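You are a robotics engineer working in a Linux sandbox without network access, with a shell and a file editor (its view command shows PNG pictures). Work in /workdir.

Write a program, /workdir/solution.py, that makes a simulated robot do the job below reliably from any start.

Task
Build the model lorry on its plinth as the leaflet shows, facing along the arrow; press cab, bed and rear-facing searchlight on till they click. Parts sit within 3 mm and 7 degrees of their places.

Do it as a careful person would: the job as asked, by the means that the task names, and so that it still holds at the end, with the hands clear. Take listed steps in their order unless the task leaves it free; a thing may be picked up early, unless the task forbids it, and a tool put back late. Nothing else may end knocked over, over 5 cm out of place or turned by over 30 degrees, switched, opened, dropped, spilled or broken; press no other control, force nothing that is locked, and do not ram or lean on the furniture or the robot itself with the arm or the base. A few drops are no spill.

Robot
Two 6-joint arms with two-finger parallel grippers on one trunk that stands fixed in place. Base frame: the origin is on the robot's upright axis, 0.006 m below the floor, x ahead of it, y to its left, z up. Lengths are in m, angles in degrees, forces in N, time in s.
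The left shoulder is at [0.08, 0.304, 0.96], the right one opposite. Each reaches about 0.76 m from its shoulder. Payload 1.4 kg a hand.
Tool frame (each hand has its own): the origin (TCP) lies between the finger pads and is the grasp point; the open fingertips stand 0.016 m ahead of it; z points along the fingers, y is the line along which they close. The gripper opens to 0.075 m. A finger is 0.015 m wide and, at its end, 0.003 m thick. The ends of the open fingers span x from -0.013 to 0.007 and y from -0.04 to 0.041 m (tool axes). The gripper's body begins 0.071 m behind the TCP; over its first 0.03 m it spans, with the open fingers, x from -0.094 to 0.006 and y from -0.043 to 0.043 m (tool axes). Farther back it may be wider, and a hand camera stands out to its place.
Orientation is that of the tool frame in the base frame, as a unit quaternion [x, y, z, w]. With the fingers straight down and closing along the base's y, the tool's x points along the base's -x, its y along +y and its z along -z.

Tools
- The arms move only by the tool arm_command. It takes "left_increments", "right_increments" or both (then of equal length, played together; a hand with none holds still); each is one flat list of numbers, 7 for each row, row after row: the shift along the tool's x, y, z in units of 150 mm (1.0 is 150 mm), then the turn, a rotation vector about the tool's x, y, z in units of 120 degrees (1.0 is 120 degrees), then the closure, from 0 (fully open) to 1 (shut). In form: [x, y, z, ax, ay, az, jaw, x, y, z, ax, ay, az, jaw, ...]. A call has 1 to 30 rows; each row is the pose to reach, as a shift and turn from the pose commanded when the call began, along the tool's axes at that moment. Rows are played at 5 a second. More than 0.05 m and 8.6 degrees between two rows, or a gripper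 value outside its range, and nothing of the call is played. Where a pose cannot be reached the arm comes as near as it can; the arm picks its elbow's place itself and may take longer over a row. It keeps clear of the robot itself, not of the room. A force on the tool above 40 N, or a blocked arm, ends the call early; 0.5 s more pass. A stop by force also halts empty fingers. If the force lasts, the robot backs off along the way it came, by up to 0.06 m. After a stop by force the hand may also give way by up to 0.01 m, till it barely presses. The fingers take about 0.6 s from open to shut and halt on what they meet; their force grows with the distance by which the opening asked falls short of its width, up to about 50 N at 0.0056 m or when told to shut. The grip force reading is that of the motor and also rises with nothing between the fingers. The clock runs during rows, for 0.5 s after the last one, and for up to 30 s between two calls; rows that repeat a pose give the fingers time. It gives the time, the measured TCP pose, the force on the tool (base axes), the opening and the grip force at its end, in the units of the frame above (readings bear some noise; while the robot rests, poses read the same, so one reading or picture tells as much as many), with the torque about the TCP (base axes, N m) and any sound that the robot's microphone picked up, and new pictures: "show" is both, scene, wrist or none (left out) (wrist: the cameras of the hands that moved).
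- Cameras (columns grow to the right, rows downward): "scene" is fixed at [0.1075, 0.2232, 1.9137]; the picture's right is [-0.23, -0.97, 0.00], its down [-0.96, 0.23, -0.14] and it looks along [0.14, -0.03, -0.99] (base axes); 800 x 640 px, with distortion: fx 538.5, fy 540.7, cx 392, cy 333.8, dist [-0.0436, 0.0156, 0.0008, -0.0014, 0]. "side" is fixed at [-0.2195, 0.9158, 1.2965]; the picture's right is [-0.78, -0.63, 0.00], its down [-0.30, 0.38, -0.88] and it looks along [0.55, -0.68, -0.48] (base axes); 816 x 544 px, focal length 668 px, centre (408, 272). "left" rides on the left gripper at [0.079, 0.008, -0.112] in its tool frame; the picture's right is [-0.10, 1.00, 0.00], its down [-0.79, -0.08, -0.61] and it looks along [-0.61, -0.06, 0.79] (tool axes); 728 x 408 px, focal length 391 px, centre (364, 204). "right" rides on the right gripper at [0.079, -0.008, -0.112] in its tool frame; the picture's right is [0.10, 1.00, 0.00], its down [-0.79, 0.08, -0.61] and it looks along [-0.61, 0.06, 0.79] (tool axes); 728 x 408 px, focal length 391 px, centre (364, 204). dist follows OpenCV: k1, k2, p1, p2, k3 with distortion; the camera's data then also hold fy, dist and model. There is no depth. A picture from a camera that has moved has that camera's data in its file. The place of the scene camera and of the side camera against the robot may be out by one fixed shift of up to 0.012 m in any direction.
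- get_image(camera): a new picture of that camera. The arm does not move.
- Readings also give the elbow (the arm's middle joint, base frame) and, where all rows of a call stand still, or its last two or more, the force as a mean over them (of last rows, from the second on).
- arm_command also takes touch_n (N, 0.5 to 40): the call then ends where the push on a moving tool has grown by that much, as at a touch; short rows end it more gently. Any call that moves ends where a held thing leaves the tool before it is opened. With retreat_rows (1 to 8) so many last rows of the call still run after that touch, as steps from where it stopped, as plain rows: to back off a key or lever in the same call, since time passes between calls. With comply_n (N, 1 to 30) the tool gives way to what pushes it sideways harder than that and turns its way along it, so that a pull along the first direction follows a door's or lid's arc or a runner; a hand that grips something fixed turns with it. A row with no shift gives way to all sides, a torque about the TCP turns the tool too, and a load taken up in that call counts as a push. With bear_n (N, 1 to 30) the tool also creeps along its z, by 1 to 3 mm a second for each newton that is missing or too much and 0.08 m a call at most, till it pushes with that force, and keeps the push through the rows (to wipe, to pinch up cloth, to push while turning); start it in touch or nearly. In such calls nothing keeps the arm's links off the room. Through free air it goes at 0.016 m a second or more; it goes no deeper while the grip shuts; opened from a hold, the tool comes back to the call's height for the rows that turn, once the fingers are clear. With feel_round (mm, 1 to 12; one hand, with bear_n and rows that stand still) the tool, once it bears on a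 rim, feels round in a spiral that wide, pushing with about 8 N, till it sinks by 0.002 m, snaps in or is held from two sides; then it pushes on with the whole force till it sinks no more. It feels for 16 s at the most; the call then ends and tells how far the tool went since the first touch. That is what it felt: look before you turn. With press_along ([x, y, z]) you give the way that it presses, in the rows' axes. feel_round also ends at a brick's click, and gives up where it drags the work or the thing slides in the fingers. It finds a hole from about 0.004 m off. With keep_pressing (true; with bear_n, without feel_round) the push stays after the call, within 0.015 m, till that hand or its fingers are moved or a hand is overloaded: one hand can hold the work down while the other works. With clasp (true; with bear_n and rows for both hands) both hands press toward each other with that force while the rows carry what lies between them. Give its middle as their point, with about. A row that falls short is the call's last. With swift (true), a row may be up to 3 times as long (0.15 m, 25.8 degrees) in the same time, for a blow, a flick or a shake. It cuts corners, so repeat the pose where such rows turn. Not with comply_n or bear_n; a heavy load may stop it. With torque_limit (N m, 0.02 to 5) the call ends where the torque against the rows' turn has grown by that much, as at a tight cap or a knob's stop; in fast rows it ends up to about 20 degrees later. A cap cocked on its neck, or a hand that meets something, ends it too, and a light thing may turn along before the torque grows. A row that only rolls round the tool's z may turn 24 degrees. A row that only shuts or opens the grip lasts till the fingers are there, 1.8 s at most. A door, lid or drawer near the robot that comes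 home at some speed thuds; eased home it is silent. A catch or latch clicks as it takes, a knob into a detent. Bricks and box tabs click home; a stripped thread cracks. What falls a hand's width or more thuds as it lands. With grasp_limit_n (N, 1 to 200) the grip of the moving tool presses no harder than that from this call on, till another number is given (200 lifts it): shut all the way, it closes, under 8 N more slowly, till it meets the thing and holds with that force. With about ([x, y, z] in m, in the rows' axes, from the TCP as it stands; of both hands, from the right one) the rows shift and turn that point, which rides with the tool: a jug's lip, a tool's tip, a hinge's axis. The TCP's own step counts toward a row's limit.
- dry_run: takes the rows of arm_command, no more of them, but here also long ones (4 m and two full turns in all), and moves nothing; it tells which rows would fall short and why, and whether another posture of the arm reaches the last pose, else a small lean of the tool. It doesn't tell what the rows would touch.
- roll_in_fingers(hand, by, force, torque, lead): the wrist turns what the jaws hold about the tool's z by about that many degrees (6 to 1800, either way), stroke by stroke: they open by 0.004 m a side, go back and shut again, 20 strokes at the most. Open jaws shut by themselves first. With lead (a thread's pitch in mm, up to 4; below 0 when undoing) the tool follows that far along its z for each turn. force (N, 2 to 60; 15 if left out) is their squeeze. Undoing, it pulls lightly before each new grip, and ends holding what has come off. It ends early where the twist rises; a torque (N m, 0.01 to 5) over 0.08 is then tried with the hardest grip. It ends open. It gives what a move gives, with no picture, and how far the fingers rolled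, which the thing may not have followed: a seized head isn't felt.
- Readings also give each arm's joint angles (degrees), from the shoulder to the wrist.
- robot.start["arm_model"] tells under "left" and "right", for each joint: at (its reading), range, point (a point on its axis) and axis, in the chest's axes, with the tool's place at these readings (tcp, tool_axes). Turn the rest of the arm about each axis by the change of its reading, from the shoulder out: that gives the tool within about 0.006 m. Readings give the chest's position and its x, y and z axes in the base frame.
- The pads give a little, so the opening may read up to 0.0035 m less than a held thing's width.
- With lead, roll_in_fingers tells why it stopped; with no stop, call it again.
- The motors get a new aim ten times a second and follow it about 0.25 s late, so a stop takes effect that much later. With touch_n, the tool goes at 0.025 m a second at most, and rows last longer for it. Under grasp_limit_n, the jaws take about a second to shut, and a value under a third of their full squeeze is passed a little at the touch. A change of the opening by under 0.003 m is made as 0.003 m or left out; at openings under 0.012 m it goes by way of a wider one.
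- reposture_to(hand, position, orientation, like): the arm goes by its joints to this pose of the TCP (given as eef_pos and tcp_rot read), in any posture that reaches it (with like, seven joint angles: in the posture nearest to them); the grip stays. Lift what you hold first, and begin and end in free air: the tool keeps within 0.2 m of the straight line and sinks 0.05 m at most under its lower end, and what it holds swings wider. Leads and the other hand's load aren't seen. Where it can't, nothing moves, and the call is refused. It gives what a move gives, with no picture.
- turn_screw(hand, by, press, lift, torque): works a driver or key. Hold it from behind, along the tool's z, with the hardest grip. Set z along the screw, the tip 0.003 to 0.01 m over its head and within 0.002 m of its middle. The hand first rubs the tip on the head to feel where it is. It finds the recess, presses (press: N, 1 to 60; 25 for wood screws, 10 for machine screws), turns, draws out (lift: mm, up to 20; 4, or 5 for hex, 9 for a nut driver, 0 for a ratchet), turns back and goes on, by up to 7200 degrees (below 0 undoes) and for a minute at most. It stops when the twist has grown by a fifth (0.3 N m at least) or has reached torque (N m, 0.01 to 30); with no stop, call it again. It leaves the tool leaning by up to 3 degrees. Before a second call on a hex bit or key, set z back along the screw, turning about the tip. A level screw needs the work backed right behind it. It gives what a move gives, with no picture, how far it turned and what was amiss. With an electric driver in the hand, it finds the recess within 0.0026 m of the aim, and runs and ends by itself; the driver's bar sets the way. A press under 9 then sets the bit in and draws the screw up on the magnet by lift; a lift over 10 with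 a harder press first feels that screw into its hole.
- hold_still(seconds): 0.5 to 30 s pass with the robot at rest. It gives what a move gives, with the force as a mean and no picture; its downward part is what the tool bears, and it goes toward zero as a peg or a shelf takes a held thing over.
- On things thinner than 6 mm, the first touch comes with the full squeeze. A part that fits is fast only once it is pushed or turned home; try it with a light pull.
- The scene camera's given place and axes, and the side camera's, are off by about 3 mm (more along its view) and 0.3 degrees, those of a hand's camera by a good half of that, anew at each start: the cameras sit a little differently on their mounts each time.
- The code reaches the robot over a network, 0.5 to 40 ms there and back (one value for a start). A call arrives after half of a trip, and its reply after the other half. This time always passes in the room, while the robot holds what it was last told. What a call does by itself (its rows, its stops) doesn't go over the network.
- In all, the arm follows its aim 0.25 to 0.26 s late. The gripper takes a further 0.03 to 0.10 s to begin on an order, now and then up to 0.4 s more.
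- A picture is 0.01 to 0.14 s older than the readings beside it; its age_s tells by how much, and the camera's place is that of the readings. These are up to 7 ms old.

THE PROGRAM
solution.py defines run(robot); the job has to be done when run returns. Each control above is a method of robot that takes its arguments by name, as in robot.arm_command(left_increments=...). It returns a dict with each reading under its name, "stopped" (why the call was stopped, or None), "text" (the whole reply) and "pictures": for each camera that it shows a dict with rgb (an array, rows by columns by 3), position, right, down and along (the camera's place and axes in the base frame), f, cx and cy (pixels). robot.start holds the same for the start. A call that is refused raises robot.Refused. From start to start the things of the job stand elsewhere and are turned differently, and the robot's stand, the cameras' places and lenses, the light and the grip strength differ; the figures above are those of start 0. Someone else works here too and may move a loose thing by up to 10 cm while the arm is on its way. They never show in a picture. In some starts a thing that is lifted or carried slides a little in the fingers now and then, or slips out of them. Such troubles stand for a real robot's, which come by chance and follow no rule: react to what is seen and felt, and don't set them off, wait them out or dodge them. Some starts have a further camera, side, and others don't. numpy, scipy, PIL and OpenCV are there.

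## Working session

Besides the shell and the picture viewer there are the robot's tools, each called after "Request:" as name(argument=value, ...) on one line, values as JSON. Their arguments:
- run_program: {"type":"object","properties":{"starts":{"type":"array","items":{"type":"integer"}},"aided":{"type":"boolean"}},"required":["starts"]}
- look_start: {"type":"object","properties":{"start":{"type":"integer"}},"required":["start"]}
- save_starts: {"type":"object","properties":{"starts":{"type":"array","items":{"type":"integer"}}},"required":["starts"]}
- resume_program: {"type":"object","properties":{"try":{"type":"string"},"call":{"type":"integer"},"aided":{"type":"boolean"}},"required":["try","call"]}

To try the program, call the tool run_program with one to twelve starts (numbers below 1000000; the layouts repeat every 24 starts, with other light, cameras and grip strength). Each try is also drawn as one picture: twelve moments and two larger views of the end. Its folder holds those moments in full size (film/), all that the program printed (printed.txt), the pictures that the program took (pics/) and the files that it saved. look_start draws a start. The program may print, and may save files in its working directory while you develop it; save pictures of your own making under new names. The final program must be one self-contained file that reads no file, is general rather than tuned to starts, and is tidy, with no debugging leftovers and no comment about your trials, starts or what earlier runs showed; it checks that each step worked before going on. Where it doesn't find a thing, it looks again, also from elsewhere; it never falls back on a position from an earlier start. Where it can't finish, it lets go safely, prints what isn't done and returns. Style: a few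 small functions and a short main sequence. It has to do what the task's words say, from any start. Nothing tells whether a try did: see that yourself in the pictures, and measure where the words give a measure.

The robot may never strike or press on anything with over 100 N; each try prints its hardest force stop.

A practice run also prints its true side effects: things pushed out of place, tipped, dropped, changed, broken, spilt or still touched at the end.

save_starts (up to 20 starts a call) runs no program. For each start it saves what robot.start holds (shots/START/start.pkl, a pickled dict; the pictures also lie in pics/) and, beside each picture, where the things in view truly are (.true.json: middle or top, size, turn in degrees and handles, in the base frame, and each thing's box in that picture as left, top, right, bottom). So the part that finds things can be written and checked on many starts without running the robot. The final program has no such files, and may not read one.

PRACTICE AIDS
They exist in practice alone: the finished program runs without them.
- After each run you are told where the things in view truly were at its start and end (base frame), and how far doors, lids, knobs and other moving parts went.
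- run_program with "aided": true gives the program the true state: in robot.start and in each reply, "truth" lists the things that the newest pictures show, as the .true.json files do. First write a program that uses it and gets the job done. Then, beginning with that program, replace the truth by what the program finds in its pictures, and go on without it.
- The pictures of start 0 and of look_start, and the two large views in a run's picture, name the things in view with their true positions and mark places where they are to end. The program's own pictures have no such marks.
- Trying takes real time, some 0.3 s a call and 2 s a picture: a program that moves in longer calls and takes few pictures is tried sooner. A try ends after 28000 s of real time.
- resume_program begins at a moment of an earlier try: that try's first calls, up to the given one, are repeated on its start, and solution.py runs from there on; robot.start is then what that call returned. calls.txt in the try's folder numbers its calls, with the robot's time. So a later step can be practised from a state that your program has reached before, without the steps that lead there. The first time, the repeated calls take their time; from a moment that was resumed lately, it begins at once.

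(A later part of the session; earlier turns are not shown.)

```bash
cd /workdir && cat src/b_parts.py src/g_plan.py
```

```text
# ---------------------------------------------------------------- the things

TABLE = np.array([0.92, 0.92, 0.92])
GREEN, WOOD, BLACK, IRON = (0.42, 0.56, 0.35), (1.08, 0.9, 0.68), (0.24, 0.24, 0.24), (0.33, 0.33, 0.32)
FELT, BROWN, OAK, GREY = (0.76, 0.72, 0.65), (0.6, 0.4, 0.33), (0.82, 0.6, 0.4), (0.68, 0.72, 0.72)
WHITE, CREAM, BRASS, GLASS = (1.2, 1.2, 1.2), (1.15, 1.13, 0.98), (0.9, 0.7, 0.35), (0.95, 1.08, 1.2)
RED, BLUE, SHADE = (0.9, 0.3, 0.28), (0.33, 0.52, 1.0), (0.15, 0.25, 0.12)
AXLES = (78, -38, -86)
PLINTH_TOP = 12.5
WIDEST = 75.0
HALF_TURN = (SAME, turn(Z, 180))
SLOTS = [shift(0, y, 22) for y in (-36, 0, 36)]
LEAFLET_INK = """12232222222232122320 11111211122111221012 10021101221002110012 25675133711787103711
                 14311244423645214565 11112221122211134443 21113210131101221123 11411117111342111511
                 11466236543762153421 22464355555554255531 21132311131133111111 12541113112799268772
                 26651136415975269782 46672355521211111111"""


class Kind:
    """A shape, the sides it can lie on, the poses that look the same, and the ways to grip it."""

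    def __init__(self, name, solids, ups=(Z,), twins=(SAME,), grips=()):
        self.name, self.shape, self.twins = name, Shape(solids), np.array(twins)
        self.rests = [self.resting(np.array(up) / norm(up)) for up in ups]
        self.grips = grips

    def resting(self, up):
        axis = np.cross(up, Z) if abs(up[2]) < 1 else X
        T = turn(axis / norm(axis), np.degrees(np.arccos(up[2])))
        x, y, _ = apply(T, self.shape.hull.centre)
        return shift(-x, -y, -apply(T, self.shape.hull.points)[:, 2].min()) @ T


class Grip:
    def __init__(self, tool, width, cost):
        self.tool, self.width, self.cost, self.opening = tool, width, cost, min(width + 13, WIDEST)


def pinches(point, axis, width, depth, cost=0.0, leans=np.arange(-180, 180, 7.5)):
    """Grips that close along the axis, with the fingertips `depth` beyond the point."""
    inward = X if axis[2] else -Z
    square = pose(np.c_[np.cross(axis, inward), axis, inward])
    return [Grip(shift(*point) @ turn(axis, lean) @ square @ side @ shift(1, 0, depth - 16), width, cost)
            for lean in leans for side in HALF_TURN]


def plinth():
    solids = [rounded(both(139.7), both(67.7), (-PLINTH_TOP, -0.2), 3.9, BROWN), box(both(134), both(62), (-0.2, 0), FELT),
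              box((-5, 24.8), both(4.1, 44), (0, 0.1), WHITE), prism([(24.8, 33.8), (24.8, 54.2), (45.2, 44)], (0, 0.1), WHITE)]
    for x, s in itertools.product(AXLES, (1, -1)):
        solids += [box(both(16.7, x), (s * 50.1, s * 53.9), (0, 3.1), WOOD)]
        solids += [box((x + k * 12.9, x + k * 16.7), (s * 35.1, s * 50.1), (0, 3.1), WOOD) for k in (1, -1)]
    return Kind("plinth", solids)


def axle():
    solids = [lathe([(5.9, -27), (5.9, 27)], BLACK, turn(X, 90))]
    for T in (turn(X, 90), turn(X, -90)):
        solids += [lathe([(9.4, 27), (9.4, 35.2)], BLACK, T), lathe([(18.5, 35.2), (21, 37.7), (21, 46.4), (18.5, 49)], BLACK, T)]
    twins = [side @ turn(Y, a) for side in HALF_TURN for a in range(0, 360, 10)]
    return Kind("axle", solids, (Z, Y), twins, pinches((0, 0, 0), X, 12, 12, leans=range(-50, 51, 10))[::2])


def chassis():
    solids = [rounded((-111.8, 118.4), both(25.05), (-13.6, 0), 1.65, IRON), box((118.4, 124), both(39.8), (-11.6, -5.3), IRON)]
    solids += [tenon(both(long, x), both(wide), (0, 8.1), 1.45, WOOD)
               for x, long, wide in ((-58, 30.1, 8.05), (28.3, 8.05, 14.05), (75.9, 12.05, 7.05), (107.4, 2.55, 11.05))]
    wing = [(12.3, -8.1), (48.4, -8), (61.3, 3.9), (78.45, 9), (96.7, 4.8), (106.3, -6.1)]
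    for s in (1, -1):
        solids += [Solid([(x, s * y, z - d) for x, z in ends for y in (25, 50) for d in (0, 1.75)], GREEN)
                   for ends in zip(wing, wing[1:])]
        solids += [box((x + k * 6.9, x + k * 13.1), (s * 15.2, s * 25.2), (-25, -13.6), BLACK) for x in AXLES for k in (1, -1)]
    grips = pinches((-2, 0, -6.3), Y, 50, 7) + pinches((3, 0, -5.5), Y, 50, 4, 1) + pinches((28.35, 0, 4), X, 16, 1.5, 5)
    return Kind("chassis", solids, (Z, -Z), grips=grips)


def bonnet():
    solids = [rounded(both(23.5), both(19.95), (0, 35.7), 5.2, GREEN), box(both(22), both(0.8), (35.7, 36.1), IRON),
              box(both(12.2), both(7.2), (-0.1, 0), SHADE)]
    solids += [box(both(0.8, 5 * k), (s * 19.95, s * 20.15), (11.4, 25.6), BLACK) for k in range(-3, 4) for s in (1, -1)]
    grips = pinches((0, 0, 23), Y, 40, 7) + pinches((0, 0, 23), X, 47, 7) + pinches((0, 0, 17.9), Z, 36, 8, 1)
    grips += pinches((0, 0, 27), Y, 40, 3, 2, range(-52, 53, 4)) + pinches((0, 0, 27), X, 47, 3, 2, range(-52, 53, 4))
    return Kind("bonnet", solids, (Z, X, Y, -Z), HALF_TURN, grips)


def radiator():
    solids = [rounded(both(7.1), both(21.1), (0, 40.3), 3.3, GREEN), lathe([(2.6, 40.3), (2.6, 42.8)], BRASS, facets=12),
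              box((7.1, 7.4), both(15), (5.3, 33.8), (0.5, 0.5, 0.5))]
    for T in (shift(0, y, 25.8) @ turn(Y, 90) for y in both(26)):
        solids += [lathe([(5.1, 1.3), (5.1, 9.8)], BLACK, T, 12), lathe([(4.9, 9.8), (4.9, 10.3)], CREAM, T, 12)]
    grips = pinches((-1, 0, 35.5), Y, 42.2, 3.5) + pinches((5, 0, 25.8), Y, 62.2, 9, 1) + pinches((0, 0, 26), X, 14.8, 8)
    grips += pinches((-4, 0, 31), Y, 42.2, 1.5, 2) + pinches((5.5, 0, 25.8), Y, 62.2, 4, 2.5)
    grips += [grip for y in both(27.2) for grip in pinches((5.6, y, 22), X, 9, 0, 9)]
    return Kind("radiator", solids, (Z, X, (-1, 0, 0.15), -Z), grips=grips)


def cab():
    solids = [rounded(both(23), both(29), (0, 62.2), 3.1, GREEN), rounded((-24.1, 27), both(29.5), (61.2, 66), 2.2, IRON),
              box(both(8.2), both(14.2), (-0.1, 0), SHADE)]
    for s in (1, -1):
        solids += [box((-10.2, 16.7), (s * 29, s * 29.2), (37.9, 57.3), GLASS), box((23, 23.2), (s * 1.5, s * 24.2), (40, 57), GLASS)]
        solids += [prism([(0, 10.5), (-2.9, 0), (2.9, 0)], both(0.2), RED, shift(3, s * 29, 20) @ turn(X, 90) @ turn(Z, a))
                   for a in range(0, 360, 72)]
    grips = pinches((0, 0, 36), Y, 59, 10) + pinches((-8, 0, 44), Y, 59, 7, 1) + pinches((1.5, 0, 56), X, 51.2, 8, 2)
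    grips += pinches((-13, 0, 33), Z, 66.2, 7, 3)
    return Kind("cab", solids, ((-1, 0, 0.07), Z, X, Y, -Y, -Z), grips=grips)


def bed():
    solids = [box(both(59.5), both(47.15), (11.5, 16.1), WOOD), box((54.1, 59.6), both(46.95), (16.1, 50), GREEN),
              box(both(52.5), both(23.3), (0, 11.5), BLACK), box(both(11.85, 23.65), both(11.85), (16.1, 32), GREEN),
              tenon(both(5, 23.65), both(5), (32, 40.4), 1.4, WOOD), lathe([(4, 16.1), (4, 32.5), (2.8, 34.5)], WOOD, shift(-18.55), 12)]
    posts = [(x, y) for x in ((46.05, 54.1), (-48.4, -40.5)) for y in ((34.45, 37.15), (43.4, 47.05))]
    posts += [((-59.5, -48.4), (34.3, 47.05)), ((-59.5, -57.15), (26.5, 34.3)), ((-50.85, -48.4), (26.5, 34.3))]
    solids += [box(x, s * np.array(y), (16.1, 32.15), BLACK) for x, y in posts for s in (1, -1)]
    grips = pinches((23.5, 0, 27), Y, 24, 7) + pinches((23.5, 0, 27), X, 24, 7) + pinches((0, 0, 5), Y, 47, 3, 2)
    return Kind("bed", solids, (Z, (0.16, 0, -1), -X, Y, -Y), grips=grips)


def spare():
    solids = [lathe([(20.2, -5), (20.8, -4.4), (20.8, 4.4), (20.2, 5)], BLACK), lathe([(12.1, -5.1), (12.1, 5.1)], GREEN),
              lathe([(6, -6.9), (6, 6.9)], GREEN, facets=12), lathe([(4.6, -7), (4.6, 7)], (0.1, 0.14, 0.08), facets=12)]
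    twins = [turn(Z, a) @ turn(X, b) for a in range(0, 360, 12) for b in (0, 180)]
    grips = pinches((0, 0, 0), Y, 42, 3, 0, range(-60, 61, 10)) + pinches((0, 0, 2), Y, 42, 1, 2, range(-60, 61, 4))
    return Kind("spare wheel", solids, (Z, X), twins, grips[::2])


def board(name, length):
    grips = pinches((0, 0, 6), Y, 5, 6, leans=range(-60, 61, 10))[::2] + pinches((length / 2 - 12, 0, 0), Z, 28, 1, 1)
    grips += pinches((length / 2 - 12, 0, 0), Z, 28, -0.7, 2, [s * lean for s in (1, -1) for lean in (66, 74, 106, 114)])
    grips += pinches((0, 0, 9), X, length, 4, 3, range(-60, 61, 10))[::2] if length < WIDEST else []
    half = tenon(both(length / 2), both(2.5), (0, 14), 1.5, GREEN).points
    return Kind(name, [Solid([*half, *-half], GREEN)], (Y, Z), [*HALF_TURN, turn(X, 180), turn(Y, 180)], grips)


def searchlight():
    drum = shift(0, 0, 38.3) @ turn(Y, -50.5)
    solids = [rounded(both(12.05), both(12.05), (0, 12.3), 1.8, GREY), box(both(4.7), both(21), (12.3, 15.5), GREY),
              lathe([(16.6, -8.7), (16.6, 13.3)], GREY, drum), lathe([(17.15, 12.8), (17.15, 13.8)], BRASS, drum),
              lathe([(15.15, 13.3), (15.15, 13.85)], CREAM, drum), box(both(5.1), both(5.1), (-0.1, 0), IRON)]
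    solids += [box(both(4.7), (s * 18, s * 21), (15.5, 43.2), GREY) for s in (1, -1)]
    grips = pinches((0, 0, 29), Y, 42, 10) + pinches((0, 0, 6), X, 24, 4, 2) + pinches((0, 0, 36), Y, 42, 1.5, 5)
    ups = (-1, 0, 0.13), Z, (1, 0, 0.29), (1, 0, -0.82), *[(x, s, 0.15) for x in (0, 1.1) for s in (1, -1)]
    return Kind("searchlight", solids, ups, grips=grips)


def block():
    ribs = [box(both(30), (y + s * 3.45, y + s * 10.8), (8, 17.3), OAK) for y in (-36, 0, 36) for s in (1, -1)]
    grips = pinches((0, 0, 11), X, 60, 6) + [grip for y in both(45.5) for grip in pinches((0, y, 8.5), X, 60, 2.5, 1)]
    return Kind("slotted block", [box(both(30), both(50), (0, 8), OAK)] + ribs, grips=grips)


def rocked(degrees, pivot=-8):
    """How a board moves as it leans in a slot."""
    return shift(0, 0, pivot) @ turn(X, degrees) @ shift(0, 0, -pivot)


def bottle():
    return Kind("paint bottle", [lathe([(28, 0), (28, 100), (15, 120)], BLUE), lathe([(28.2, 25), (28.2, 80)], (1, 1.05, 1.2)),
                                 lathe([(16, 120), (16, 142)], WHITE)])


LEAFLET = Kind("leaflet", [box((0, 300), both(210), (-3, 0), WHITE)], ((0.885, 0, 0.466),))
SIDE_BOARD, TAIL_BOARD = board("side board", 100), board("tail board", 67)


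# ---------------------------------------------------------------- planning

FINGER_SKINS = [(Shape(f.solids[:2]).skin(6), Shape(f.solids[2:]).skin(16)) for f in FINGERS]
HAND_SKINS = [Shape([solid]).skin(20) for solid in HAND.solids]
LIMB_SKINS = {k: shape.skin(40) for k, shape in LIMBS.items()}
LIMB_SKINS[1] = LIMB_SKINS[1][LIMB_SKINS[1][:, 2] > 150]
GAZES = np.array([turn(Z, yaw) @ turn(Y, 90 + down) @ turn(Z, roll) for yaw, down, roll
                  in itertools.product(range(0, 360, 15), range(15, 86, 10), (0, 120, 150, 180, 210, 240))])


def hand_pieces(tools, gaps):
    """The hand as (points, poses, padding) pieces."""
    pieces = [(points, tools, 4) for points in HAND_SKINS]
    for (tip, root), s in zip(FINGER_SKINS, (1, -1)):
        poses = tools.copy()
        poses[:, :3, 3] += s * np.reshape(gaps, (-1, 1)) / 2 * tools[:, :3, 1]
        pieces += [(tip, poses, 0), (root, poses, 2)]
    return pieces


def least_gaps(pieces, obstacles, floor, enough):
    """For each pose, how near the pieces come to the obstacles and the floor, up to `enough`."""
    least = np.full(len(pieces[0][1]), float(enough))
    obstacles = [(shape, inv(T)) for shape, T in obstacles]
    for points, poses, padding in pieces:
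        middle = (points.min(0) + points.max(0)) / 2
        middles, radius = poses[:, :3] @ np.r_[middle, 1], norm(points - middle, axis=1).max() + padding
        least = np.minimum(least, (poses[:, 2, :3] @ points.T).min(1) + poses[:, 2, 3] - floor - padding)
        for shape, back in obstacles:
            near = shape.hull.box_distance(apply(back, middles)) - radius < np.where(least > -8, least, -np.inf)
            if near.any():
                local = back @ poses[near]
                there = points @ local[:, :3, :3].transpose(0, 2, 1) + local[:, None, :3, 3]
                least[near] = np.minimum(least[near], shape.distance(there, least[near, None] + padding).min(1) - padding)
    return least


def clearance(bench, arm, joints, gaps, without=(), enough=30):
    """How far the arm, with what it holds, stays from everything else in each posture."""
    links = link_poses(arm.base, joints)
    held = [each for thing in bench.on(arm) if thing not in without for each in (thing, *bench.on(thing))]
    pieces = hand_pieces(links[-1], gaps) + [(points, links[k], 10) for k, points in LIMB_SKINS.items()]
    pieces += [(skin_of(thing.kind), links[-1] @ inv(arm.T) @ thing.T, 0) for thing in held]
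    room = least_gaps(pieces, bench.bodies([arm, *held, *without]), bench.table.T[2, 3], enough)
    near = (links[-1][:, 0, 3] < 340) & (room > 0)
    if near.any():
        as_read = link_poses(arm.base, joints[near] - arm.misreading(joints[near], -1, 1)[0])[-1]
        pieces = hand_pieces(as_read, np.broadcast_to(gaps, near.shape)[near])
        room[near] = np.minimum(room[near], least_gaps(pieces, [(TRUNK, SAME)], -np.inf, enough + 8) - 8)
    return room


def roomy_opening(bench, arm, tool, least):
    """The opening, from `least` upward, that leaves the fingers most room at a tool pose, as long as each step gains."""
    gaps = np.minimum(least + np.arange(0, 21, 4), WIDEST)
    tools = np.array([tool] * len(gaps))
    fingers = least_gaps(hand_pieces(tools, gaps)[len(HAND_SKINS):], bench.bodies(bench.arms), -np.inf, 14)
    room = clearance(bench, arm, joints_for(arm.base, tools), gaps, enough=5)
    return gaps[np.cumprod((np.diff(fingers) > 0.8) & (room[1:] > room[0] - 0.3)).sum()]


@functools.cache
def skin_of(kind):
    return kind.shape.skin(10)


@functools.cache
def grips_of(kind):
    """The grips in which the hand touches the part with its pads alone."""
    tools, widths = np.array([g.tool for g in kind.grips]), np.array([g.width for g in kind.grips])
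    bodies = [(kind.shape, SAME)] + [(SIDE_BOARD.shape, slot) for slot in SLOTS if kind.name == "slotted block"]
    room = np.min([least_gaps(hand_pieces(tools, widths + more), bodies, -np.inf, 3) for more in (6, 13)], 0)
    return [Grip(g.tool, g.width, g.cost + 3 - r) for g, r in zip(kind.grips, room) if r > 0.9]


def strain(arm, tools):
    """A cost that grows toward the ends of the joints' ranges and is infinite beyond."""
    room = arm.room(joints_for(arm.base, tools)) - arm.caution * np.array([3, 4, 14, 2, 3, 4])
    return np.where(room > 0, (6, 6, 24, 6, 6, 6) / (np.abs(room) + (2, 2, 5, 2, 2, 2)), np.inf).sum(-1)


def grip_strain(arm, tools):
    """The strain of working at these poses, with room to lift and to draw back, plus costs for leaning and for past mishaps."""
    cost = (np.degrees(np.arccos(np.clip(-tools[..., 2, 2], -1, 1))) / 30) ** 2
    cost[cost > 8] = np.inf
    some = np.isfinite(cost)
    cost[some] += np.max([strain(arm, T) for T in (tools[some], shift(0, 0, 25) @ tools[some], tools[some] @ shift(0, 0, -25))], 0)
    for T in arm.mishaps:
        cost[some] += 5 * np.exp(-(((tools[some] - T) * (2.5, 2.5, 2.5, 0.015)) ** 2).sum((1, 2)))
    return cost


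def grip_costs(bench, thing, places, holds):
    """For each (arm, grip), the least cost of holding the thing at one of these places, and which place that is."""
< truncated lines 261-270 >
...ned), (25, opened))], 0)
            cost[some] += np.where(room > 0.9, 8 / np.maximum(room, 0.9), np.inf)
            costs[rows] = np.where(some, cost, np.inf) + [[holds[k][1].cost] for k in rows]
    return costs.min(1), places[costs.argmin(1)]


def free_places(bench, thing):
    """Poses in which the thing could stand on bare table for a while, and a cost for the unsteady or cramped ones."""
    random, rests = np.random.default_rng(0), []
    for rest in thing.kind.rests:
        extent = np.ptp(apply(rest, thing.shape.hull.points), axis=0)
        if extent[2] < 4 * extent[:2].min() and (rest is thing.kind.rests[0] or np.abs(rest[2, :3]).max() > 0.9999):
            rests.append((rest, 0.3 * (extent[2] / extent[:2].min()) ** 2))
    turned = np.array([turn(Z, yaw) @ rest for yaw in range(0, 360, 5) for rest, _ in rests])
    places, costs = np.resize(turned, (20000, 4, 4)), np.resize([cost for _, cost in rests], 20000)
    places[:, :3, 3] += random.uniform((200, -600, 0), (680, 600, 0), (len(places), 3)) + bench.table.T[2, 3] * Z
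    inside = random.permutation(np.nonzero((bench.ground @ places[:, [0, 1, 3], 3].T).max(0) < -20)[0])
    places, costs = places[inside], costs[inside]
    points = np.concatenate([apply(local, shape.skin(25)) for shape, local in bench.group(thing)[0]])
    room = least_gaps([(points, places, 0)], bench.bodies([thing, *bench.on(thing), *bench.arms]), -np.inf, 60)
    free = np.nonzero(room > 16)[0][:max(300, 250000 // len(thing.kind.twins) // len(grips_of(thing.kind)))]
    corners = (places[free] @ np.c_[points, np.ones(len(points))].T)[:, [0, 1, 3]]
    overhang = np.maximum((bench.ground @ corners).max((1, 2)), 0)
    return places[free], costs[free] + 30 / room[free] + (overhang / 15) ** 2 + norm(places[free, :3, 3] - thing.centre, axis=1) / 400


def rough_costs(bench, thing, places):
    """Like grip_costs for every place and hold, but with the table as the only obstacle."""
    grips = grips_of(thing.kind)
    costs = np.full((len(places), len(bench.arms), len(grips)), np.inf)
    _, examples, rest = np.unique(places[:, 2].round(3), axis=0, return_index=True, return_inverse=True)
    for twin in thing.kind.twins:
        tools = twin @ np.array([grip.tool for grip in grips])
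        pieces = hand_pieces((places[examples, None] @ tools).reshape(-1, 4, 4), [grip.opening for grip in grips] * len(examples))
        room = least_gaps(pieces, [], bench.table.T[2, 3], 15).reshape(len(examples), -1)[rest.ravel()]
        p, g = np.nonzero(room > 0.9)
        for k, arm in enumerate(bench.arms):
            costs[p, k, g] = np.minimum(costs[p, k, g], grip_strain(arm, places[p] @ tools[g]) + 8 / room[p, g])
    return (costs + [grip.cost + 0.3 for grip in grips]).reshape(len(places), costs.shape[1] * len(grips))


class Move:
    """An arm takes a thing that lies at `start` in a grip and brings it to `end`; `offer` is a move that holds it out at `start`."""

    def __init__(self, hold, start, end, final, offer=None):
        (self.arm, self.grip), self.start, self.end, self.final, self.offer = hold, start, end, final, offer


def holds_of(bench, thing):
    return list(itertools.product(bench.arms, grips_of(thing.kind)))


def easiest_costs(bench, thing, choices):
    """Like grip_costs for every hold, over (place, extra cost) choices."""
    holds = holds_of(bench, thing)
    costs, places = map(np.array, zip(*[grip_costs(bench, thing, place @ thing.kind.twins, holds) for place, _ in choices]))
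    costs += [[extra] for _, extra in choices]
    return costs.min(0), places[costs.argmin(0), np.arange(len(holds))]


def pick_costs(bench, thing):
    """The costs of the holds where the thing is now; a board can rock in its slot to suit the fingers."""
    rocks = np.arange(-12, 13, 4) - np.degrees(rotvec(thing.local)[0]) if thing.parent is bench.block else ()
    return easiest_costs(bench, thing, [(thing.T @ rocked(rock), abs(rock) / 2) for rock in (0, *rocks)])


def seat_costs(bench, seat):
    return easiest_costs(bench, seat.part, [(seat.T @ slant, 1.5 * apart(slant, SAME)[1]) for slant in seat.slants])


def plan(bench, seat, regrip_cost=4):
    """The first move on the easiest way to the seat, which may set its part down to change grip or hand."""
    thing, twins, holds = seat.part, seat.part.kind.twins, holds_of(bench, seat.part)
    (first, starts), (last, ends) = pick_costs(bench, thing), seat_costs(bench, seat)
    direct = (first + last).argmin()
    bound = first[direct] + last[direct]
    if bound > first.min() + last.min() + regrip_cost + 4:
        places, stay = free_places(bench, thing)
        costs = rough_costs(bench, thing, places)
        checked = {}
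        while len(places) and len(checked) < 150:
            total, stops = cheapest_chain(first, costs, stay + regrip_cost, last)
            if total >= bound:
                break
            if all(stop in checked for stop in stops):
                trace("plan", thing, total, [(holds[k], places[p]) for p, k in stops])
                return Move(holds[stops[0][1]], starts[stops[0][1]], checked[stops[0]], False)
            for p, k in set(stops) - set(checked):
                (costs[p, k],), (checked[p, k],) = grip_costs(bench, thing, places[p] @ twins, [holds[k]])
    if np.isfinite(bound):
        trace("plan", thing, bound, [(holds[direct], ends[direct])])
        return Move(holds[direct], starts[direct], ends[direct], True)
    for _, g, t, given, taken in sorted(handovers(bench, thing, first, last), key=lambda option: option[0])[:60]:
        if can_meet(bench, thing, holds[g], given, holds[t], taken):
            trace("plan", thing, _, [(holds[g], given @ inv(holds[g][1].tool)), (holds[t], taken @ inv(holds[t][1].tool)), (holds[t], ends[t])])
            offer = Move(holds[g], starts[g], given @ inv(holds[g][1].tool), False)
            return Move(holds[t], taken @ inv(holds[t][1].tool), ends[t], True, offer)
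    for arm in bench.arms:
        arm.caution *= 0.75
    raise Trouble(f"no way to bring the {thing.name} to its place")


def handovers(bench, thing, first, last):
    """Ways to pass a thing from hand to hand: their cost, the numbers of the two holds, and the two tool poses."""
    holds, twins = holds_of(bench, thing), thing.kind.twins[::len(thing.kind.twins) // 8 + 1]
    tools, openings = np.array([grip.tool for _, grip in holds]), np.array([grip.opening for _, grip in holds])
    air = np.concatenate([shift(x, y, 190 + bench.table.T[2, 3]) @ GAZES for x in (330, 420) for y in (-90, 0, 90)])
    for giver in bench.arms:
        own, effort = np.array([arm is giver for arm, _ in holds]), grip_strain(giver, air)
        easy, takers = np.argsort(effort)[:1200], np.repeat(np.nonzero(~own & np.isfinite(last))[0], len(twins))
        for g in sorted(np.nonzero(own & np.isfinite(first))[0], key=first.item)[:16] if len(takers) else ():
            takes, hand = inv(tools[g]) @ np.resize(twins, (len(takers), 4, 4)) @ tools[takers], hand_bodies(SAME, holds[g][1].width + 4)
            room = np.min([least_gaps(hand_pieces(takes, openings[takers] - less), hand, -np.inf, 15) for less in (0, 13)], 0)
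            costs = first[g] + last[takers] + np.where(room > 3, 60 / np.maximum(room, 3), np.inf)
            for t in np.argsort(costs)[:min(np.isfinite(costs).sum(), 6)]:
                total = costs[t] + effort[easy] + grip_strain(bench.other(giver), air[easy] @ takes[t])
                if np.isfinite(total.min()):
                    yield total.min(), g, takers[t], air[easy][total.argmin()], air[easy][total.argmin()] @ takes[t]


def can_meet(bench, thing, giving, given, taking, taken):
    """Whether two holds have room at these tool poses, with both arms in place."""
    (giver, grip), (taker, other_grip) = giving, taking
    with giver.imagined_at(given, grip.width):
        return (clearance(bench, giver, joints_for(giver.base, given[None]), grip.width, [thing, taker])[0] > 25
                and clearance(bench, taker, joints_for(taker.base, taken[None]), other_grip.opening, [thing])[0] > 2)


def plan_shift(bench, thing, seats):
    """The move to bare table from where the thing, or what it carries, will best go to these seats; None if none helps."""
    holds, (first, starts), (places, stay) = holds_of(bench, thing), pick_costs(bench, thing), free_places(bench, thing)
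    guess = stay + (first + rough_costs(bench, thing, places)).min(1)
    for seat in seats:
        guess += seat.effort(rough_costs(bench, seat.part, places @ inv(thing.T) @ seat.part.T), seat.outlook(bench)[1])
    best = np.inf, None
    for rank, p in enumerate(np.argsort(guess)[:min(np.isfinite(guess).sum(), 150)]):
        if best[0] < guess[p] + rank / 5:
            break
        costs, ends = grip_costs(bench, thing, places[p] @ thing.kind.twins, holds)
        k = (first + costs).argmin()
        with supposing({thing: (bench.table, inv(bench.table.T) @ places[p])}):
            total = first[k] + costs[k] + stay[p] + sum(seat.effort(*seat.outlook(bench)) for seat in seats)
        if total < best[0]:
            best = total, Move(holds[k], starts[k], ends[k], False)
    trace("SHIFT", thing.name, best[0], rank if np.isfinite(guess).any() else None)
    return best[1]


def plan_touch(bench, spot):
    """The arm and the tool pose in which shut fingertips best press down on the origin of the spot."""
    tip, choices = np.array(list(itertools.product((-7, 5), (-3, 3), [16]))), []
    for lean, yaw in itertools.product(range(-40, 41, 10), range(0, 360, 30)):
        tool = turn(X, lean) @ turn(Y, 180) @ turn(Z, yaw)
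        ends = apply(tool, tip)
        choices.append((spot @ shift(*-ends[ends[:, 2] < ends[:, 2].min() + 0.5].mean(0)) @ tool, 2 * abs(np.sin(np.radians(yaw)))))
    tools, costs = np.array([tool for tool, _ in choices]), []
    for arm in bench.arms:
        room = clearance(bench, arm, joints_for(arm.base, shift(0, 0, 6) @ tools), 0, bench.arms, 6)
        costs.append(grip_strain(arm, tools) + [cost for _, cost in choices] + np.where(room > 1.5, 30 / np.maximum(room, 1), np.inf))
    side, best = np.unravel_index(np.argmin(costs), np.shape(costs))
    if not np.isfinite(costs[side][best]):
        raise Trouble("no hand reaches the place to press")
    return bench.arms[side], tools[best]


def cheapest_chain(first, costs, stay, last):
    """The cheapest way by one to three places, and the (place, hold) pairs at which it sets down and takes up."""
    best, holding, steps = (np.inf, []), first, []
    for _ in range(3):
        arriving = holding + costs
        leaving = (arriving.min(1) + stay)[:, None] + costs
        holding = leaving.min(0)
        steps.append((arriving.argmin(1), leaving.argmin(0)))
        hold, stops = (holding + last).argmin(), []
        for arrived_with, left_from in steps[::-1]:
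            place = left_from[hold]
            stops = [(place, arrived_with[place]), (place, hold)] + stops
            hold = arrived_with[place]
        best = min(best, ((holding + last).min(), stops))
    return best


def paced(corners, step):
    """Joint angles from corner to corner, in steps that move the tool about as far as that turn of the shoulder."""
    return np.concatenate([np.linspace(a, b, int(np.abs((b - a) * (1, 1, 1, 0.7, 0.6, 0.45)).max() / step) + 2)[1:]
                           for a, b in itertools.pairwise(corners) if (a != b).any()])


def route(bench, arm, goal, margin, first_attempt):
    """The corners of a clear way to the goal; near its ends it may be as tight as they are."""
    start = arm.joints
    tight = np.minimum(clearance(bench, arm, np.array([start, goal]), arm.gap), margin) - 1.5
    random, best = np.random.default_rng(first_attempt), (-np.inf, None)
    for attempt in range(first_attempt, 70):
        rise = min(attempt, 4) * 40 if attempt < 5 else random.uniform(20, 200)
        vias = []
        for end, other in ((start, goal), (goal, start)):
            aside = random.normal(size=3) * (attempt >= 5) * min(4 * attempt, 70)
            via = joints_for(arm.base, shift(*aside[:2], rise) @ link_poses(arm.base, end)[-1])
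            via += (other - end) * random.uniform(0, 0.6, 6) * (random.random(6) < 0.3 * (attempt >= 12))
            vias.append(np.clip(via, LIMITS[0] + (0.1, 0.1, 0.3, 0.1, 0.1, 0.1), LIMITS[1] - 0.07) if attempt else end)
        path = paced([start, *vias, goal], 0.04)
        places = link_poses(arm.base, np.r_[[start], path])[-1][:, :3, 3]
        wanted = np.min([t + 0.15 * norm(places[1:] - end, axis=1) for t, end in zip(tight, places[[0, -1]])], 0)
        slack = (clearance(bench, arm, path, arm.gap, enough=margin) - np.minimum(wanted, margin)).min()
        best = max(best, (slack, [start, *vias, goal]), key=lambda pair: pair[0])
        if best[0] >= -0.005 * margin * attempt:
            return best[1]
    raise Trouble(f"no clear way for the {arm.side} arm")


def way_out(bench, arm, tool, ways):
    """The nearest pose on one of the straight ways from the tool pose at which the arm has room to travel."""
    best, lengths = (-np.inf, tool), np.arange(0, 80, 5)
    for rank, way in enumerate(ways):
        tools = np.array([shift(*way * length) @ tool for length in lengths])
        joints = joints_for(arm.base, tools)
        room = clearance(bench, arm, joints, arm.gap, enough=14)
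        in_reach = (arm.room(joints) > (0, 0, 8, 0, 0, 0)).all(1)
        fine = np.cumprod((in_reach & (room > min(room[0], 3) - 1)) | ((lengths <= 15) & (rank == 0)))
        worth = np.where(fine, room - 0.02 * np.abs(lengths - 25) - rank, -np.inf)
        best = max(best, (worth.max(), tools[worth.argmax()]), key=lambda pair: pair[0])
    return best[1]


def viewpoints(bench, arm, points, distance, prefer, margin=20, without=(), unlike=()):
    """Postures, best first, from which the hand's camera sees the points; `prefer` gives a cost for each direction of view."""
    target, mount = points.mean(0), arm.camera.local
    tools = np.concatenate([shift(*target) @ GAZES @ shift(0, 0, -distance * k) @ turn(Y, 25) @ shift(*-mount[:3, 3]) for k in (1, 1.25, 1.5, 1.75)])
    cost = np.concatenate([prefer(GAZES[:, :3, 2]) + k for k in (0, 1.5, 3, 4.5)]) + strain(arm, tools)
    joints, order = joints_for(arm.base, tools), np.zeros(0, int)
    cost += 0.4 * np.abs(joints - arm.joints).max(1) + tools[:, 2, 2] + sum(12 * np.exp(-norm(joints - other, axis=1)) for other in unlike)
    for some in np.array_split(np.argsort(cost)[:np.isfinite(cost).sum()], 10):
        if len(order) < 40 and len(some):
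            order = np.r_[order, some[clearance(bench, arm, joints[some], arm.gap, enough=margin) >= margin]][:40]
    others = bench.bodies([arm, *without])
    for k in order:
        eye = (tools[k] @ mount)[:3, 3]
        reach = norm(points - eye, axis=1)
        cost[k] += 6 * np.mean(cast(others, eye, (points - eye) / reach[:, None])[0] < reach - 3)
    return joints[order[np.argsort(cost[order])]]
```

```bash
cd /workdir && cat src/i_work.py src/z_main.py
```

```text
# ---------------------------------------------------------------- handling the parts

PADS = np.array([-1, 0, 10])
SLIDE = spread((4, 0.1, 4), (0.5, 8, 0.4))
SEARCH_OFFSETS = [(0, 0), (0, 0), (0, 0.9), (0, -0.9), (0.9, 0), (-0.9, 0), (0, 0)]


class Seat:
    """Where a part belongs on its carrier, and how it gets there.

    It enters `depth` above its place, by an opening of half length `span` that lies `foot` above its own
    origin, and has to be aimed within about `within` along and across the carrier. Next to a close neighbour
    it comes down ahead (`aside` 1) or behind (-1). One that has to click may be pressed on at `button`.
    A board may enter at a slant, and slides upright once it is let go.
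    """

    def __init__(self, name, carrier, local, depth, span, foot=0.0, within=(0.55, 0.55), aside=0, button=None, part=None):
        self.name, self.carrier, self.local, self.depth, self.span = name, carrier, local, depth, span
        self.foot, self.within, self.aside, self.button = foot, within, aside, button
        self.part, self.clicked, self.earlier = part, False, []
        self.slants = [rocked(angle, -12) for angle in range(-15, 16, 3)] if "board" in name else [SAME]

    @property
    def T(self):
        return self.carrier.T @ self.local

    @property
    def miss(self):
        """The step from the seat to its part, in the carrier's axes."""
        return between(self.local, inv(self.carrier.T) @ self.part.like(self.T))

    def holds(self, mm, degrees, sideways=0):
        """Whether the part is this near, with more leeway sideways; till it has clicked, it rests a little higher."""
        miss = self.miss
        high = miss[2] - np.clip(miss[2], 0, 3) * bool(self.button and not self.clicked)
        return norm(miss[:2]) < mm + sideways and abs(high) < mm and np.degrees(norm(miss[3:])) < degrees

    @property
    def filled(self):
        return self.part.parent is self.carrier and self.holds(20, 15)

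    @property
    def done(self):
        return self.filled and (self.clicked or not self.button)

    def outlook(self, bench):
        """What each hold will cost at the pick and at the seat, once the parts before this one are on."""
        with supposing({seat.part: (seat.carrier, seat.local) for seat in self.earlier}):
            return pick_costs(bench, self.part)[0], seat_costs(bench, self)[0]

    def effort(self, first, last):
        """The cost of the easiest way here; a board does not stand by itself for a change of grip."""
        return np.minimum((first + last).min(-1), first.min(-1) + last.min() + (np.inf if "board" in self.name else 10))


def leaflet_steps(bench):
    base, frame, bed_ = bench["plinth"], bench["chassis"], bench["bed"]
    seats = [*[Seat("axle", base, shift(x, 0.4, 21), 1.5, 30, -21, (0.6, 0.6)) for x in (AXLES[0], AXLES[2], AXLES[1])],
             Seat("chassis", base, shift(0, 0, 40.4), 12, 80, -25, (0.7, 0.7)),
             Seat("bonnet", frame, shift(75.9), 8.1, 20),
             Seat("radiator", frame, shift(107.4), 8.1, 20, aside=1),
             Seat("cab", frame, shift(28.3), 8.1, 20, aside=-1, button=(0, 0, 66)),
             Seat("bed", frame, shift(-58), 8.1, 30, aside=-1, button=(-2, 0, 16.1)),
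             Seat("spare wheel", bed_, shift(-18.55, 0, 23.1), 18.4, 3, -7),
             *[Seat("side board", bed_, shift(2.85, y, 30.1), 16, 50, -14, (0.9, 0.6), aside=-1) for y in both(40.25)],
             Seat("tail board", bed_, shift(-54, 0, 30.1) @ turn(Z, 90), 16, 33, -14, (0.6, 0.9)),
             Seat("searchlight", bed_, shift(23.65, 0, 32), 8.3, 12, button=(0, 0, 59))]
    for k, seat in enumerate(seats):
        seat.earlier = seats[:k]
        left = [thing for thing in bench.all(seat.name) if all(thing is not other.part for other in seats)]
        seat.part = min(left, key=lambda thing: norm(thing.centre - apply(base.T, seat.local[:3, 3])))
    return seats


def table_seat(bench, part, T):
    return Seat(part.name, bench.table, inv(bench.table.T) @ T, 0, 40, within=(4, 4), part=part)


def backward(tool):
    """Directions in which open fingers can leave a part."""
    return [-(tool @ turn(Y, angle))[:3, 2] for angle in (0, 30, -30)]


def tolerance(mm, degrees, axes=SAME):
    return np.linalg.inv(np.sqrt(spread(mm, degrees))) @ np.kron(np.eye(2), axes[:3, :3].T)


def about_pads(part, cov):
    """The uncertainty of a held part that may move so much about the finger pads."""
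    carry = lever(part.local[:3, 3] - PADS)
    return carry @ cov @ carry.T


def see_held(bench, arm, part, picture):
    """Measures how a part sits in the fingers."""
    if arm.gap < 1:
        raise Trouble(f"the {part.name} slipped out")
    part.loosen(about_pads(part, spread((0.15, 0.02, 0.15), (0.05, 0.4, 0.05))))
    return bench.see(picture, part, {part: about_pads(part, SLIDE)})


def pick(bench, part, move):
    """Takes a part from where it lies, or by way of the other hand."""
    arm = move.arm
    if move.offer:
        pick(bench, part, move.offer)
        travel(bench, move.offer.arm, joints_for(move.offer.arm.base, move.offer.end @ move.offer.grip.tool))
        grasp(bench, part, move, part.like(move.start))
        withdraw(bench, move.offer.arm)
        park(bench, move.offer.arm)
    else:
        park(bench, bench.other(arm))
        grasp(bench, part, move, move.start)
        arm.glide(way_out(bench, arm, arm.T, [Z]), 5)
    see_held(bench, arm, part, bench.snap(arm))


def grasp(bench, part, move, start):
    """Brings the open fingers round a part, watching it on the way, and shuts them."""
    arm, hold = move.arm, inv(part.T) @ start @ move.grip.tool
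    arm.opening = roomy_opening(bench, arm, part.T @ hold, move.grip.opening)
    arm.open_to(arm.opening)
    outside = way_out(bench, arm, part.T @ hold, backward(part.T @ hold))
    travel(bench, arm, joints_for(arm.base, outside))
    for goal, mm in ((inv(part.T) @ outside, (3, 2, 5)), (hold, (2, 1.5, 2)), (hold, (1.8, 1.2, 1.8))):
        picture, before = bench.snap(arm), part.T
        if part.parent is bench.block:
            bench.see(picture, bench.block)
            part.loosen(SLOT_PLAY / 4)
        if bench.see(picture, part, least=0.3) is False or apart(before, part.T)[0] > 10:
            raise Trouble(f"the {part.name} is not where it was")
        if apart(arm.T, part.T @ goal)[0] > 8:
            arm.glide(part.T @ goal, 6)
        arm.settle(part.T @ goal, tolerance(mm, (2, 2.5, 2), arm.T), 10)
    if apart(arm.T, part.T @ hold)[0] > 7:
        raise Trouble(f"the fingers do not get round the {part.name}")
    arm.opening = move.grip.opening
    arm.open_to(move.grip.width + 3)
    arm.open_to(0)
    trace("gripped", arm.gap, move.grip.width, between(hold, inv(part.T) @ arm.T) * DEG)
    if not -4 < arm.gap - move.grip.width < 3:
        raise Trouble(f"the grip on the {part.name} failed")
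    planned = move.grip.tool @ shift(*PADS)
    slid = between(SAME, inv(planned) @ inv(part.like(arm.T @ inv(move.grip.tool))) @ arm.T @ shift(*PADS)) * (1, 0, 1, 0, 1, 0)
    part.attach(arm, arm.T @ shift(*PADS) @ inv(planned @ nudged(SAME, slid)), 0)
    part.loosen(about_pads(part, spread((0.6, 0.15, 0.6), (0.3, 1.2, 0.25))))


def see_carrier(bench, arm, seat, picture):
    """Measures what a part is to sit on; the lorry has a little play on its plinth."""
    if seat.carrier is bench.table:
        return None
    doubts = {arm: 2 * ARM_DOUBT}
    if seat.carrier in (bench["chassis"], bench["bed"]):
        play = spread((0.3, 0.25, 0.02), (0.02, 0.02, 0.12))
        bench["chassis"].loosen(play)
        doubts[bench["chassis"]] = 50 * play
    return bench.see(picture, seat.carrier, doubts)


def measure(bench, eyes, seat):
    """Sees the held part and its carrier together, with the camera of its own hand and of the one that watches."""
    part, holder = seat.part, seat.part.parent
    for arm in eyes:
        picture = bench.snap(arm)
        if arm is holder:
            see_held(bench, arm, part, picture)
        see_carrier(bench, arm, seat, picture)
        if arm is not holder:
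            bench.see(picture, part, {part: about_pads(part, SLIDE) / 2, holder: ARM_DOUBT})


def hover(arm, seat, tool, height=3.5, laxity=1):
    """Settles above the seat's entry, on the arc by which the shoulder will lower the part."""
    entry = shift(0, 0, seat.depth) @ tool
    foot = seat.T[:3, 3] + (seat.depth + seat.foot) * Z
    arc = arm.jacobian(arm.joints, foot)[:3, 1]
    shear = np.eye(6)
    shear[:2, 2] = -arc[:2] / arc[2]
    tilt, within = min(2.2, 90 / seat.part.shape.hull.radius), np.multiply(seat.within, laxity)
    weights = tolerance((*within, 2.2), (tilt, tilt, np.degrees(within.min() / seat.span)), seat.carrier.T)
    return arm.settle(shift(*height * arc / arc[2]) @ entry, weights @ shear @ lever(foot - entry[:3, 3]))


def push(force, sway=0.0):
    """Forces that grow to a downward push and then sway round."""
    rising = [(0, 0, -force * k / 4) for k in (0, 0.5, 1, 2, 3, 4)]
    circling = [(sway * np.cos(a), sway * np.sin(a), -force) for a in np.arange(8 if sway else 0) * np.pi / 4]
    return np.array(rising + circling + rising[-1:])


def lower(arm, seat, tool):
    """Lowers the hovering part, shakes it where it catches, and pushes it lightly once it has entered."""
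    trace("hover", seat.miss * DEG)
    arm.sink(seat.miss[2] - seat.depth + 3.5)
    for _ in range(3):
        if seat.miss[2] > seat.depth + 1:
            arm.sink(4)
    trace("sunk", seat.miss * DEG)
    if seat.miss[2] > max(seat.depth - 2.5, 1):
        arm.sink(5, 24 if seat.depth > 2 else 0)
        trace("shaken", seat.miss * DEG)
    for force in (5, 7):
        if 1.5 < seat.miss[2] < seat.depth - 0.5:
            arm.bear(tool, push(force, 1.5))
            trace("bore", seat.miss * DEG)


def insert(bench, arm, seat, end):
    """Carries the part over its seat and lowers it in, anew where it lands on the rim; returns the arms that look on."""
    part, eyes = seat.part, [arm]
    slant, twin = min(itertools.product(seat.slants, part.kind.twins), key=lambda way: apart(seat.T @ way[0] @ way[1], end)[1])

    def tool(x=0.0, y=0.0, z=0.0):
        return shift(*seat.carrier.T[:3, :3] @ (x, y, z)) @ seat.T @ slant @ twin @ inv(part.local)

    travel(bench, arm, joints_for(arm.base, way_out(bench, arm, tool(8 * seat.aside, 0, seat.depth), [Z])))
    if seat.depth:
        eyes = post_watcher(bench, arm, tool(z=seat.depth + 4), [part, seat.carrier], apply(seat.T, (seat.depth + seat.foot) * Z))
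    measure(bench, eyes, seat)
    if seat.aside:
        arm.glide(tool(8 * seat.aside, 0, seat.depth + 8), 5)
        measure(bench, eyes, seat)
        hover(arm, seat, tool(3 * seat.aside), 5, 2)
    for attempt, (x, y) in enumerate(SEARCH_OFFSETS):
        if attempt or not seat.aside:
            arm.glide(tool(seat.aside, 0, seat.depth + 7), 5)
        for _ in range(4):
            measure(bench, eyes, seat)
            if not hover(arm, seat, tool(x + 0.3 * seat.aside, y)):
                break
        clicks = arm.clicks
        lower(arm, seat, tool())
        measure(bench, eyes, seat)
        trace("LOWERED", part.name, attempt, seat.miss * DEG)
        if seat.button and arm.clicks == clicks and (seat.holds(2.5, 6) or norm(seat.miss[:2]) < 1.3) and not press(arm, 30):
            arm.relax()
            measure(bench, eyes, seat)
            trace("UNCLICKED", seat.miss * DEG)
        seat.clicked = bool(seat.button) and arm.clicks > clicks
        entered = apart(slant, SAME)[1] > 1 and seat.miss[2] < seat.depth - 4 and norm(seat.miss[:2]) < 5
        if seat.clicked or entered or seat.holds(2.5, 6) or (not seat.depth and (attempt or seat.miss[2] < 3)):
            return eyes
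    raise Trouble(f"the {part.name} does not go in")


def press(arm, most):
    """Pushes down harder and harder, as far as the wrist can, till a click is heard."""
    before, start = arm.clicks, arm.T
    most = min(most, 0.27 / np.abs(arm.jacobian(arm.joints, arm.T[:3, 3])[2] / STIFFNESS).max())
    for low, high in itertools.pairwise(np.linspace(4, most, 7)):
        arm.bear(shift(0, 0, -0.5) @ arm.T, np.linspace(low, high, 4)[:, None] * -Z)
        trace("pressed", high, between(start, arm.T) * DEG, _D.last[arm.side + "_wrist_force"])
        if arm.clicks > before or apart(start, arm.T)[0] > 9:
            break
    return arm.clicks > before


def press_with_fingertips(bench, seat):
    """Presses on a part that sits in its seat but has not clicked."""
    arm, touch = plan_touch(bench, seat.T @ shift(*seat.button))
    touch = inv(seat.T) @ touch
    park(bench, bench.other(arm))
    arm.opening = 0
    arm.open_to(0)
    travel(bench, arm, joints_for(arm.base, way_out(bench, arm, seat.T @ touch, [Z])))
    for height in (None, 6, 6):
        picture = bench.snap(arm)
        see_carrier(bench, arm, seat, picture)
        bench.see(picture, seat.part, {arm: ARM_DOUBT})
        goal = shift(0, 0, height or (arm.T - seat.T @ touch)[2, 3]) @ seat.T @ touch
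        if apart(arm.T, goal)[0] > 8:
            arm.glide(goal, 5)
        arm.settle(goal, tolerance((1.2, 1.2, 2.5), 4))
    arm.bear(seat.T @ touch, push(4))
    seat.clicked = press(arm, 36)
    withdraw(bench, arm)


def withdraw(bench, arm):
    """Opens the fingers as far as they were before the grip and takes the hand clear."""
    arm.relax()
    arm.open_to(min(arm.gap + 4, arm.opening))
    arm.open_to(arm.opening and roomy_opening(bench, arm, arm.T, arm.opening))
    arm.glide(way_out(bench, arm, arm.T, backward(arm.T) + [Z]), 5)


def let_go(bench, arm, part):
    arm.relax()
    part.attach(bench.table, part.T, spread(1, 2))
    part.astray = False
    withdraw(bench, arm)


def check(bench, eyes, seat):
    """Looks whether the part sits in its seat, and if so makes it one with its carrier."""
    part, seen = seat.part, []
    for arm in eyes:
        picture = bench.snap(arm)
        seen.append([see_carrier(bench, arm, seat, picture), bench.see(picture, part, {part: PLACE_DOUBT + spread((0, 0, 5), 3)})])
    trace("PLACED", part.name, seen, "lorry", (bench["chassis"].parent is bench["plinth"]) and between(SAME, bench["chassis"].local)[[0, 1, 5]] * (1, 1, 57.3), seat.miss * DEG)
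    if seat.clicked or (any(map(all, seen)) and seat.holds(2.7, 6.5, 1.5 * (seat.depth > 2))):
        snug = seat.carrier is bench["chassis"] or seat.button
        part.attach(seat.carrier, seat.T if snug else part.T, spread(0.2, 0.3))


def set_aside(bench, arm, part):
    """Puts a held part down: a board in its slot if the grip allows, anything else on bare table."""
    hold = arm, Grip(inv(part.local), arm.gap, 0)
    arm.glide(way_out(bench, arm, arm.T, [Z]), 5)
    park(bench, bench.other(arm))
    slot = [Seat(part.name, bench.block, bench.slots[part], 9.3, 30, -14, (3, 0.7), part=part)] if part in bench.slots else []
    for seats in filter(None, (slot, [table_seat(bench, part, T) for T, cost in zip(*free_places(bench, part)) if cost < 4])):
        places = np.array([seat.T for seat in seats])[:, None] @ part.kind.twins
        (cost,), (end,) = grip_costs(bench, part, places.reshape(-1, 4, 4), [hold])
        if np.isfinite(cost):
            insert(bench, arm, min(seats, key=lambda seat: min(sum(apart(seat.T @ twin, end)) for twin in part.kind.twins)), end)
            return let_go(bench, arm, part)
    raise Trouble(f"no place to put the {part.name} down")


def free_hands(bench):
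    """After a mishap, empties the hands and takes them clear of things."""
    for arm in sorted(bench.arms, key=lambda arm: len(bench.on(arm))):
        for part in bench.on(arm):
            arm.relax()
            if arm.gap < 1:
                part.lose()
            else:
                set_aside(bench, arm, part)
        if clearance(bench, arm, arm.joints[None], arm.gap)[0] < 10:
            withdraw(bench, arm)


def carry_over(bench, thing, move):
    """Moves a thing from one place on the table to another."""
    thing.home = thing.home or table_seat(bench, thing, thing.T)
    pick(bench, thing, move)
    insert(bench, move.arm, table_seat(bench, thing, move.end), move.end)
    let_go(bench, move.arm, thing)


def bring(bench, seat):
    """Moves the part into its seat, or to where it can be gripped better."""
    move = plan(bench, seat)
    if not move.final or seat.carrier is bench.table:
        return carry_over(bench, seat.part, move)
    pick(bench, seat.part, move)
    eyes = insert(bench, move.arm, seat, move.end)
    let_go(bench, move.arm, seat.part)
    check(bench, eyes, seat)
    park(bench, bench.other(move.arm))


def review(bench, seats):
    """Looks whether the parts that sit loose and uncovered are still in their seats; any other has to be seen to again."""
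    covered = bench.all("axle") if bench["chassis"].parent is bench["plinth"] else []
    loose = [seat for seat in seats if seat.filled and not (seat.clicked or seat.part in covered or bench.on(seat.part))]
    bench.in_doubt, parts = False, [seat.part for seat in loose]
    if loose:
        arm, picture = look_at(bench, np.concatenate([part.corners for part in parts]), 260, without=parts)
        for seat in loose:
            see_carrier(bench, arm, seat, picture)
            if bench.see(picture, seat.part, least=0.3) is False or not seat.holds(3.5, 8, 1.5):
                trace("REVIEWED", seat.name, seat.miss * DEG)
                seat.part.attach(bench.table, seat.part.T, spread(1, 2))


def advance(bench, goal):
    """Does whatever comes next on the way to a seat, going by where the parts are seen; returns whether that seat is done."""
    seats = [*goal.earlier, goal]
    if bench.in_doubt:
        with contextlib.suppress(Trouble):
            review(bench, goal.earlier)
    seat = next((seat for seat in seats if not seat.done), goal)
    if not seat.filled:
        survey(bench)
        arm = inspect(bench, seat.part)
        if seat.depth and seat.holds(12, 20):
            check(bench, [arm], seat)
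    if not seat.filled:
        bring(bench, seat)
    if seat.filled and not seat.done:
        press_with_fingertips(bench, seat)
    return all(seat.done for seat in seats)


def awkward(bench, thing, seats):
    """Whether the block stands where its boards are hard to fit from, or a part where the lorry will hem it in."""
    if thing is bench.block:
        return any(seat.effort(*seat.outlook(bench)) > 21 for seat in seats)
    return seats[0].outlook(bench)[0].min() > pick_costs(bench, thing)[0].min() + 6


def make_handy(bench, thing, seats):
    """Moves a thing to a better place on the table, if it needs one to go on to these seats."""
    survey(bench)
    inspect(bench, thing)
    move = awkward(bench, thing, seats) and plan_shift(bench, thing, seats)
    if move:
        carry_over(bench, thing, move)
    return True


def persist(bench, step, *details, tries=10):
    """Repeats a step, through mishaps, till it reports success; returns whether it did."""
    for arm in bench.arms:
        arm.caution, arm.mishaps = 1, []
    for _ in range(tries):
        try:
            free_hands(bench)
            if step(bench, *details):
                return True
        except (Trouble, bench.robot.Refused) as trouble:
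            trace("TROUBLE", trouble)
            print(f"Setback: {trouble}")
            bench.in_doubt = True
            for arm in bench.arms:
                arm.mishaps.append(arm.T)
    return False


def clear_plinth(bench, seats):
    """Sees to the parts that lie close to the plinth while they are still easy to reach."""
    base = bench["plinth"]
    for seat in seats[4:]:
        if seat.part.parent is bench.table and base.shape.hull.box_distance(apply(inv(base.T), seat.part.corners)).min() < 60:
            persist(bench, make_handy, seat.part, [seat], tries=3)


def build(bench, seats):
    """Mounts the parts in their order, as far as that works; the boards' block ends where it stood."""
    boards = [seat for seat in seats if "board" in seat.name]
    for seat in seats:
        if seat is boards[0]:
            persist(bench, make_handy, bench.block, boards, tries=3)
        if not persist(bench, advance, seat):
            break
    else:
        bench.in_doubt = True
        persist(bench, advance, seats[-1])
    if bench.block.home and not persist(bench, advance, bench.block.home, tries=4):
        print("Not done: putting the slotted block back")


def clear_hands(bench):
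    """Leaves both hands empty and away from the table."""
    if not persist(bench, lambda _: True, tries=3):
        for arm in bench.arms:
            for part in bench.on(arm):
                with contextlib.suppress(Trouble, bench.robot.Refused):
                    arm.glide(shift(0, 0, -drop_height(bench, part)) @ arm.T, 5)
                with contextlib.suppress(Trouble, bench.robot.Refused):
                    let_go(bench, arm, part)
    for arm in bench.arms:
        persist(bench, park, arm, tries=2)


def drop_height(bench, part):
    """How far a held part is above whatever lies under it."""
    drops = np.arange(0, 400, 2)
    poses = np.array([shift(0, 0, -drop) @ part.T for drop in drops])
    gaps = least_gaps([(skin_of(part.kind), poses, 0)], bench.bodies([part, *bench.on(part), *bench.arms]), bench.table.T[2, 3], 5)
    return drops[(gaps < 0.5).argmax()]


def run(robot):
    bench = Bench(robot)
    if persist(bench, get_ready, tries=3):
        seats = leaflet_steps(bench)
        clear_plinth(bench, seats)
        build(bench, seats)
        undone = [seat.name for seat in seats if not seat.done]
    else:
        undone = ["the whole lorry"]
    clear_hands(bench)
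    print("Not done: " + ", ".join(undone) if undone else "The lorry is built.")
```

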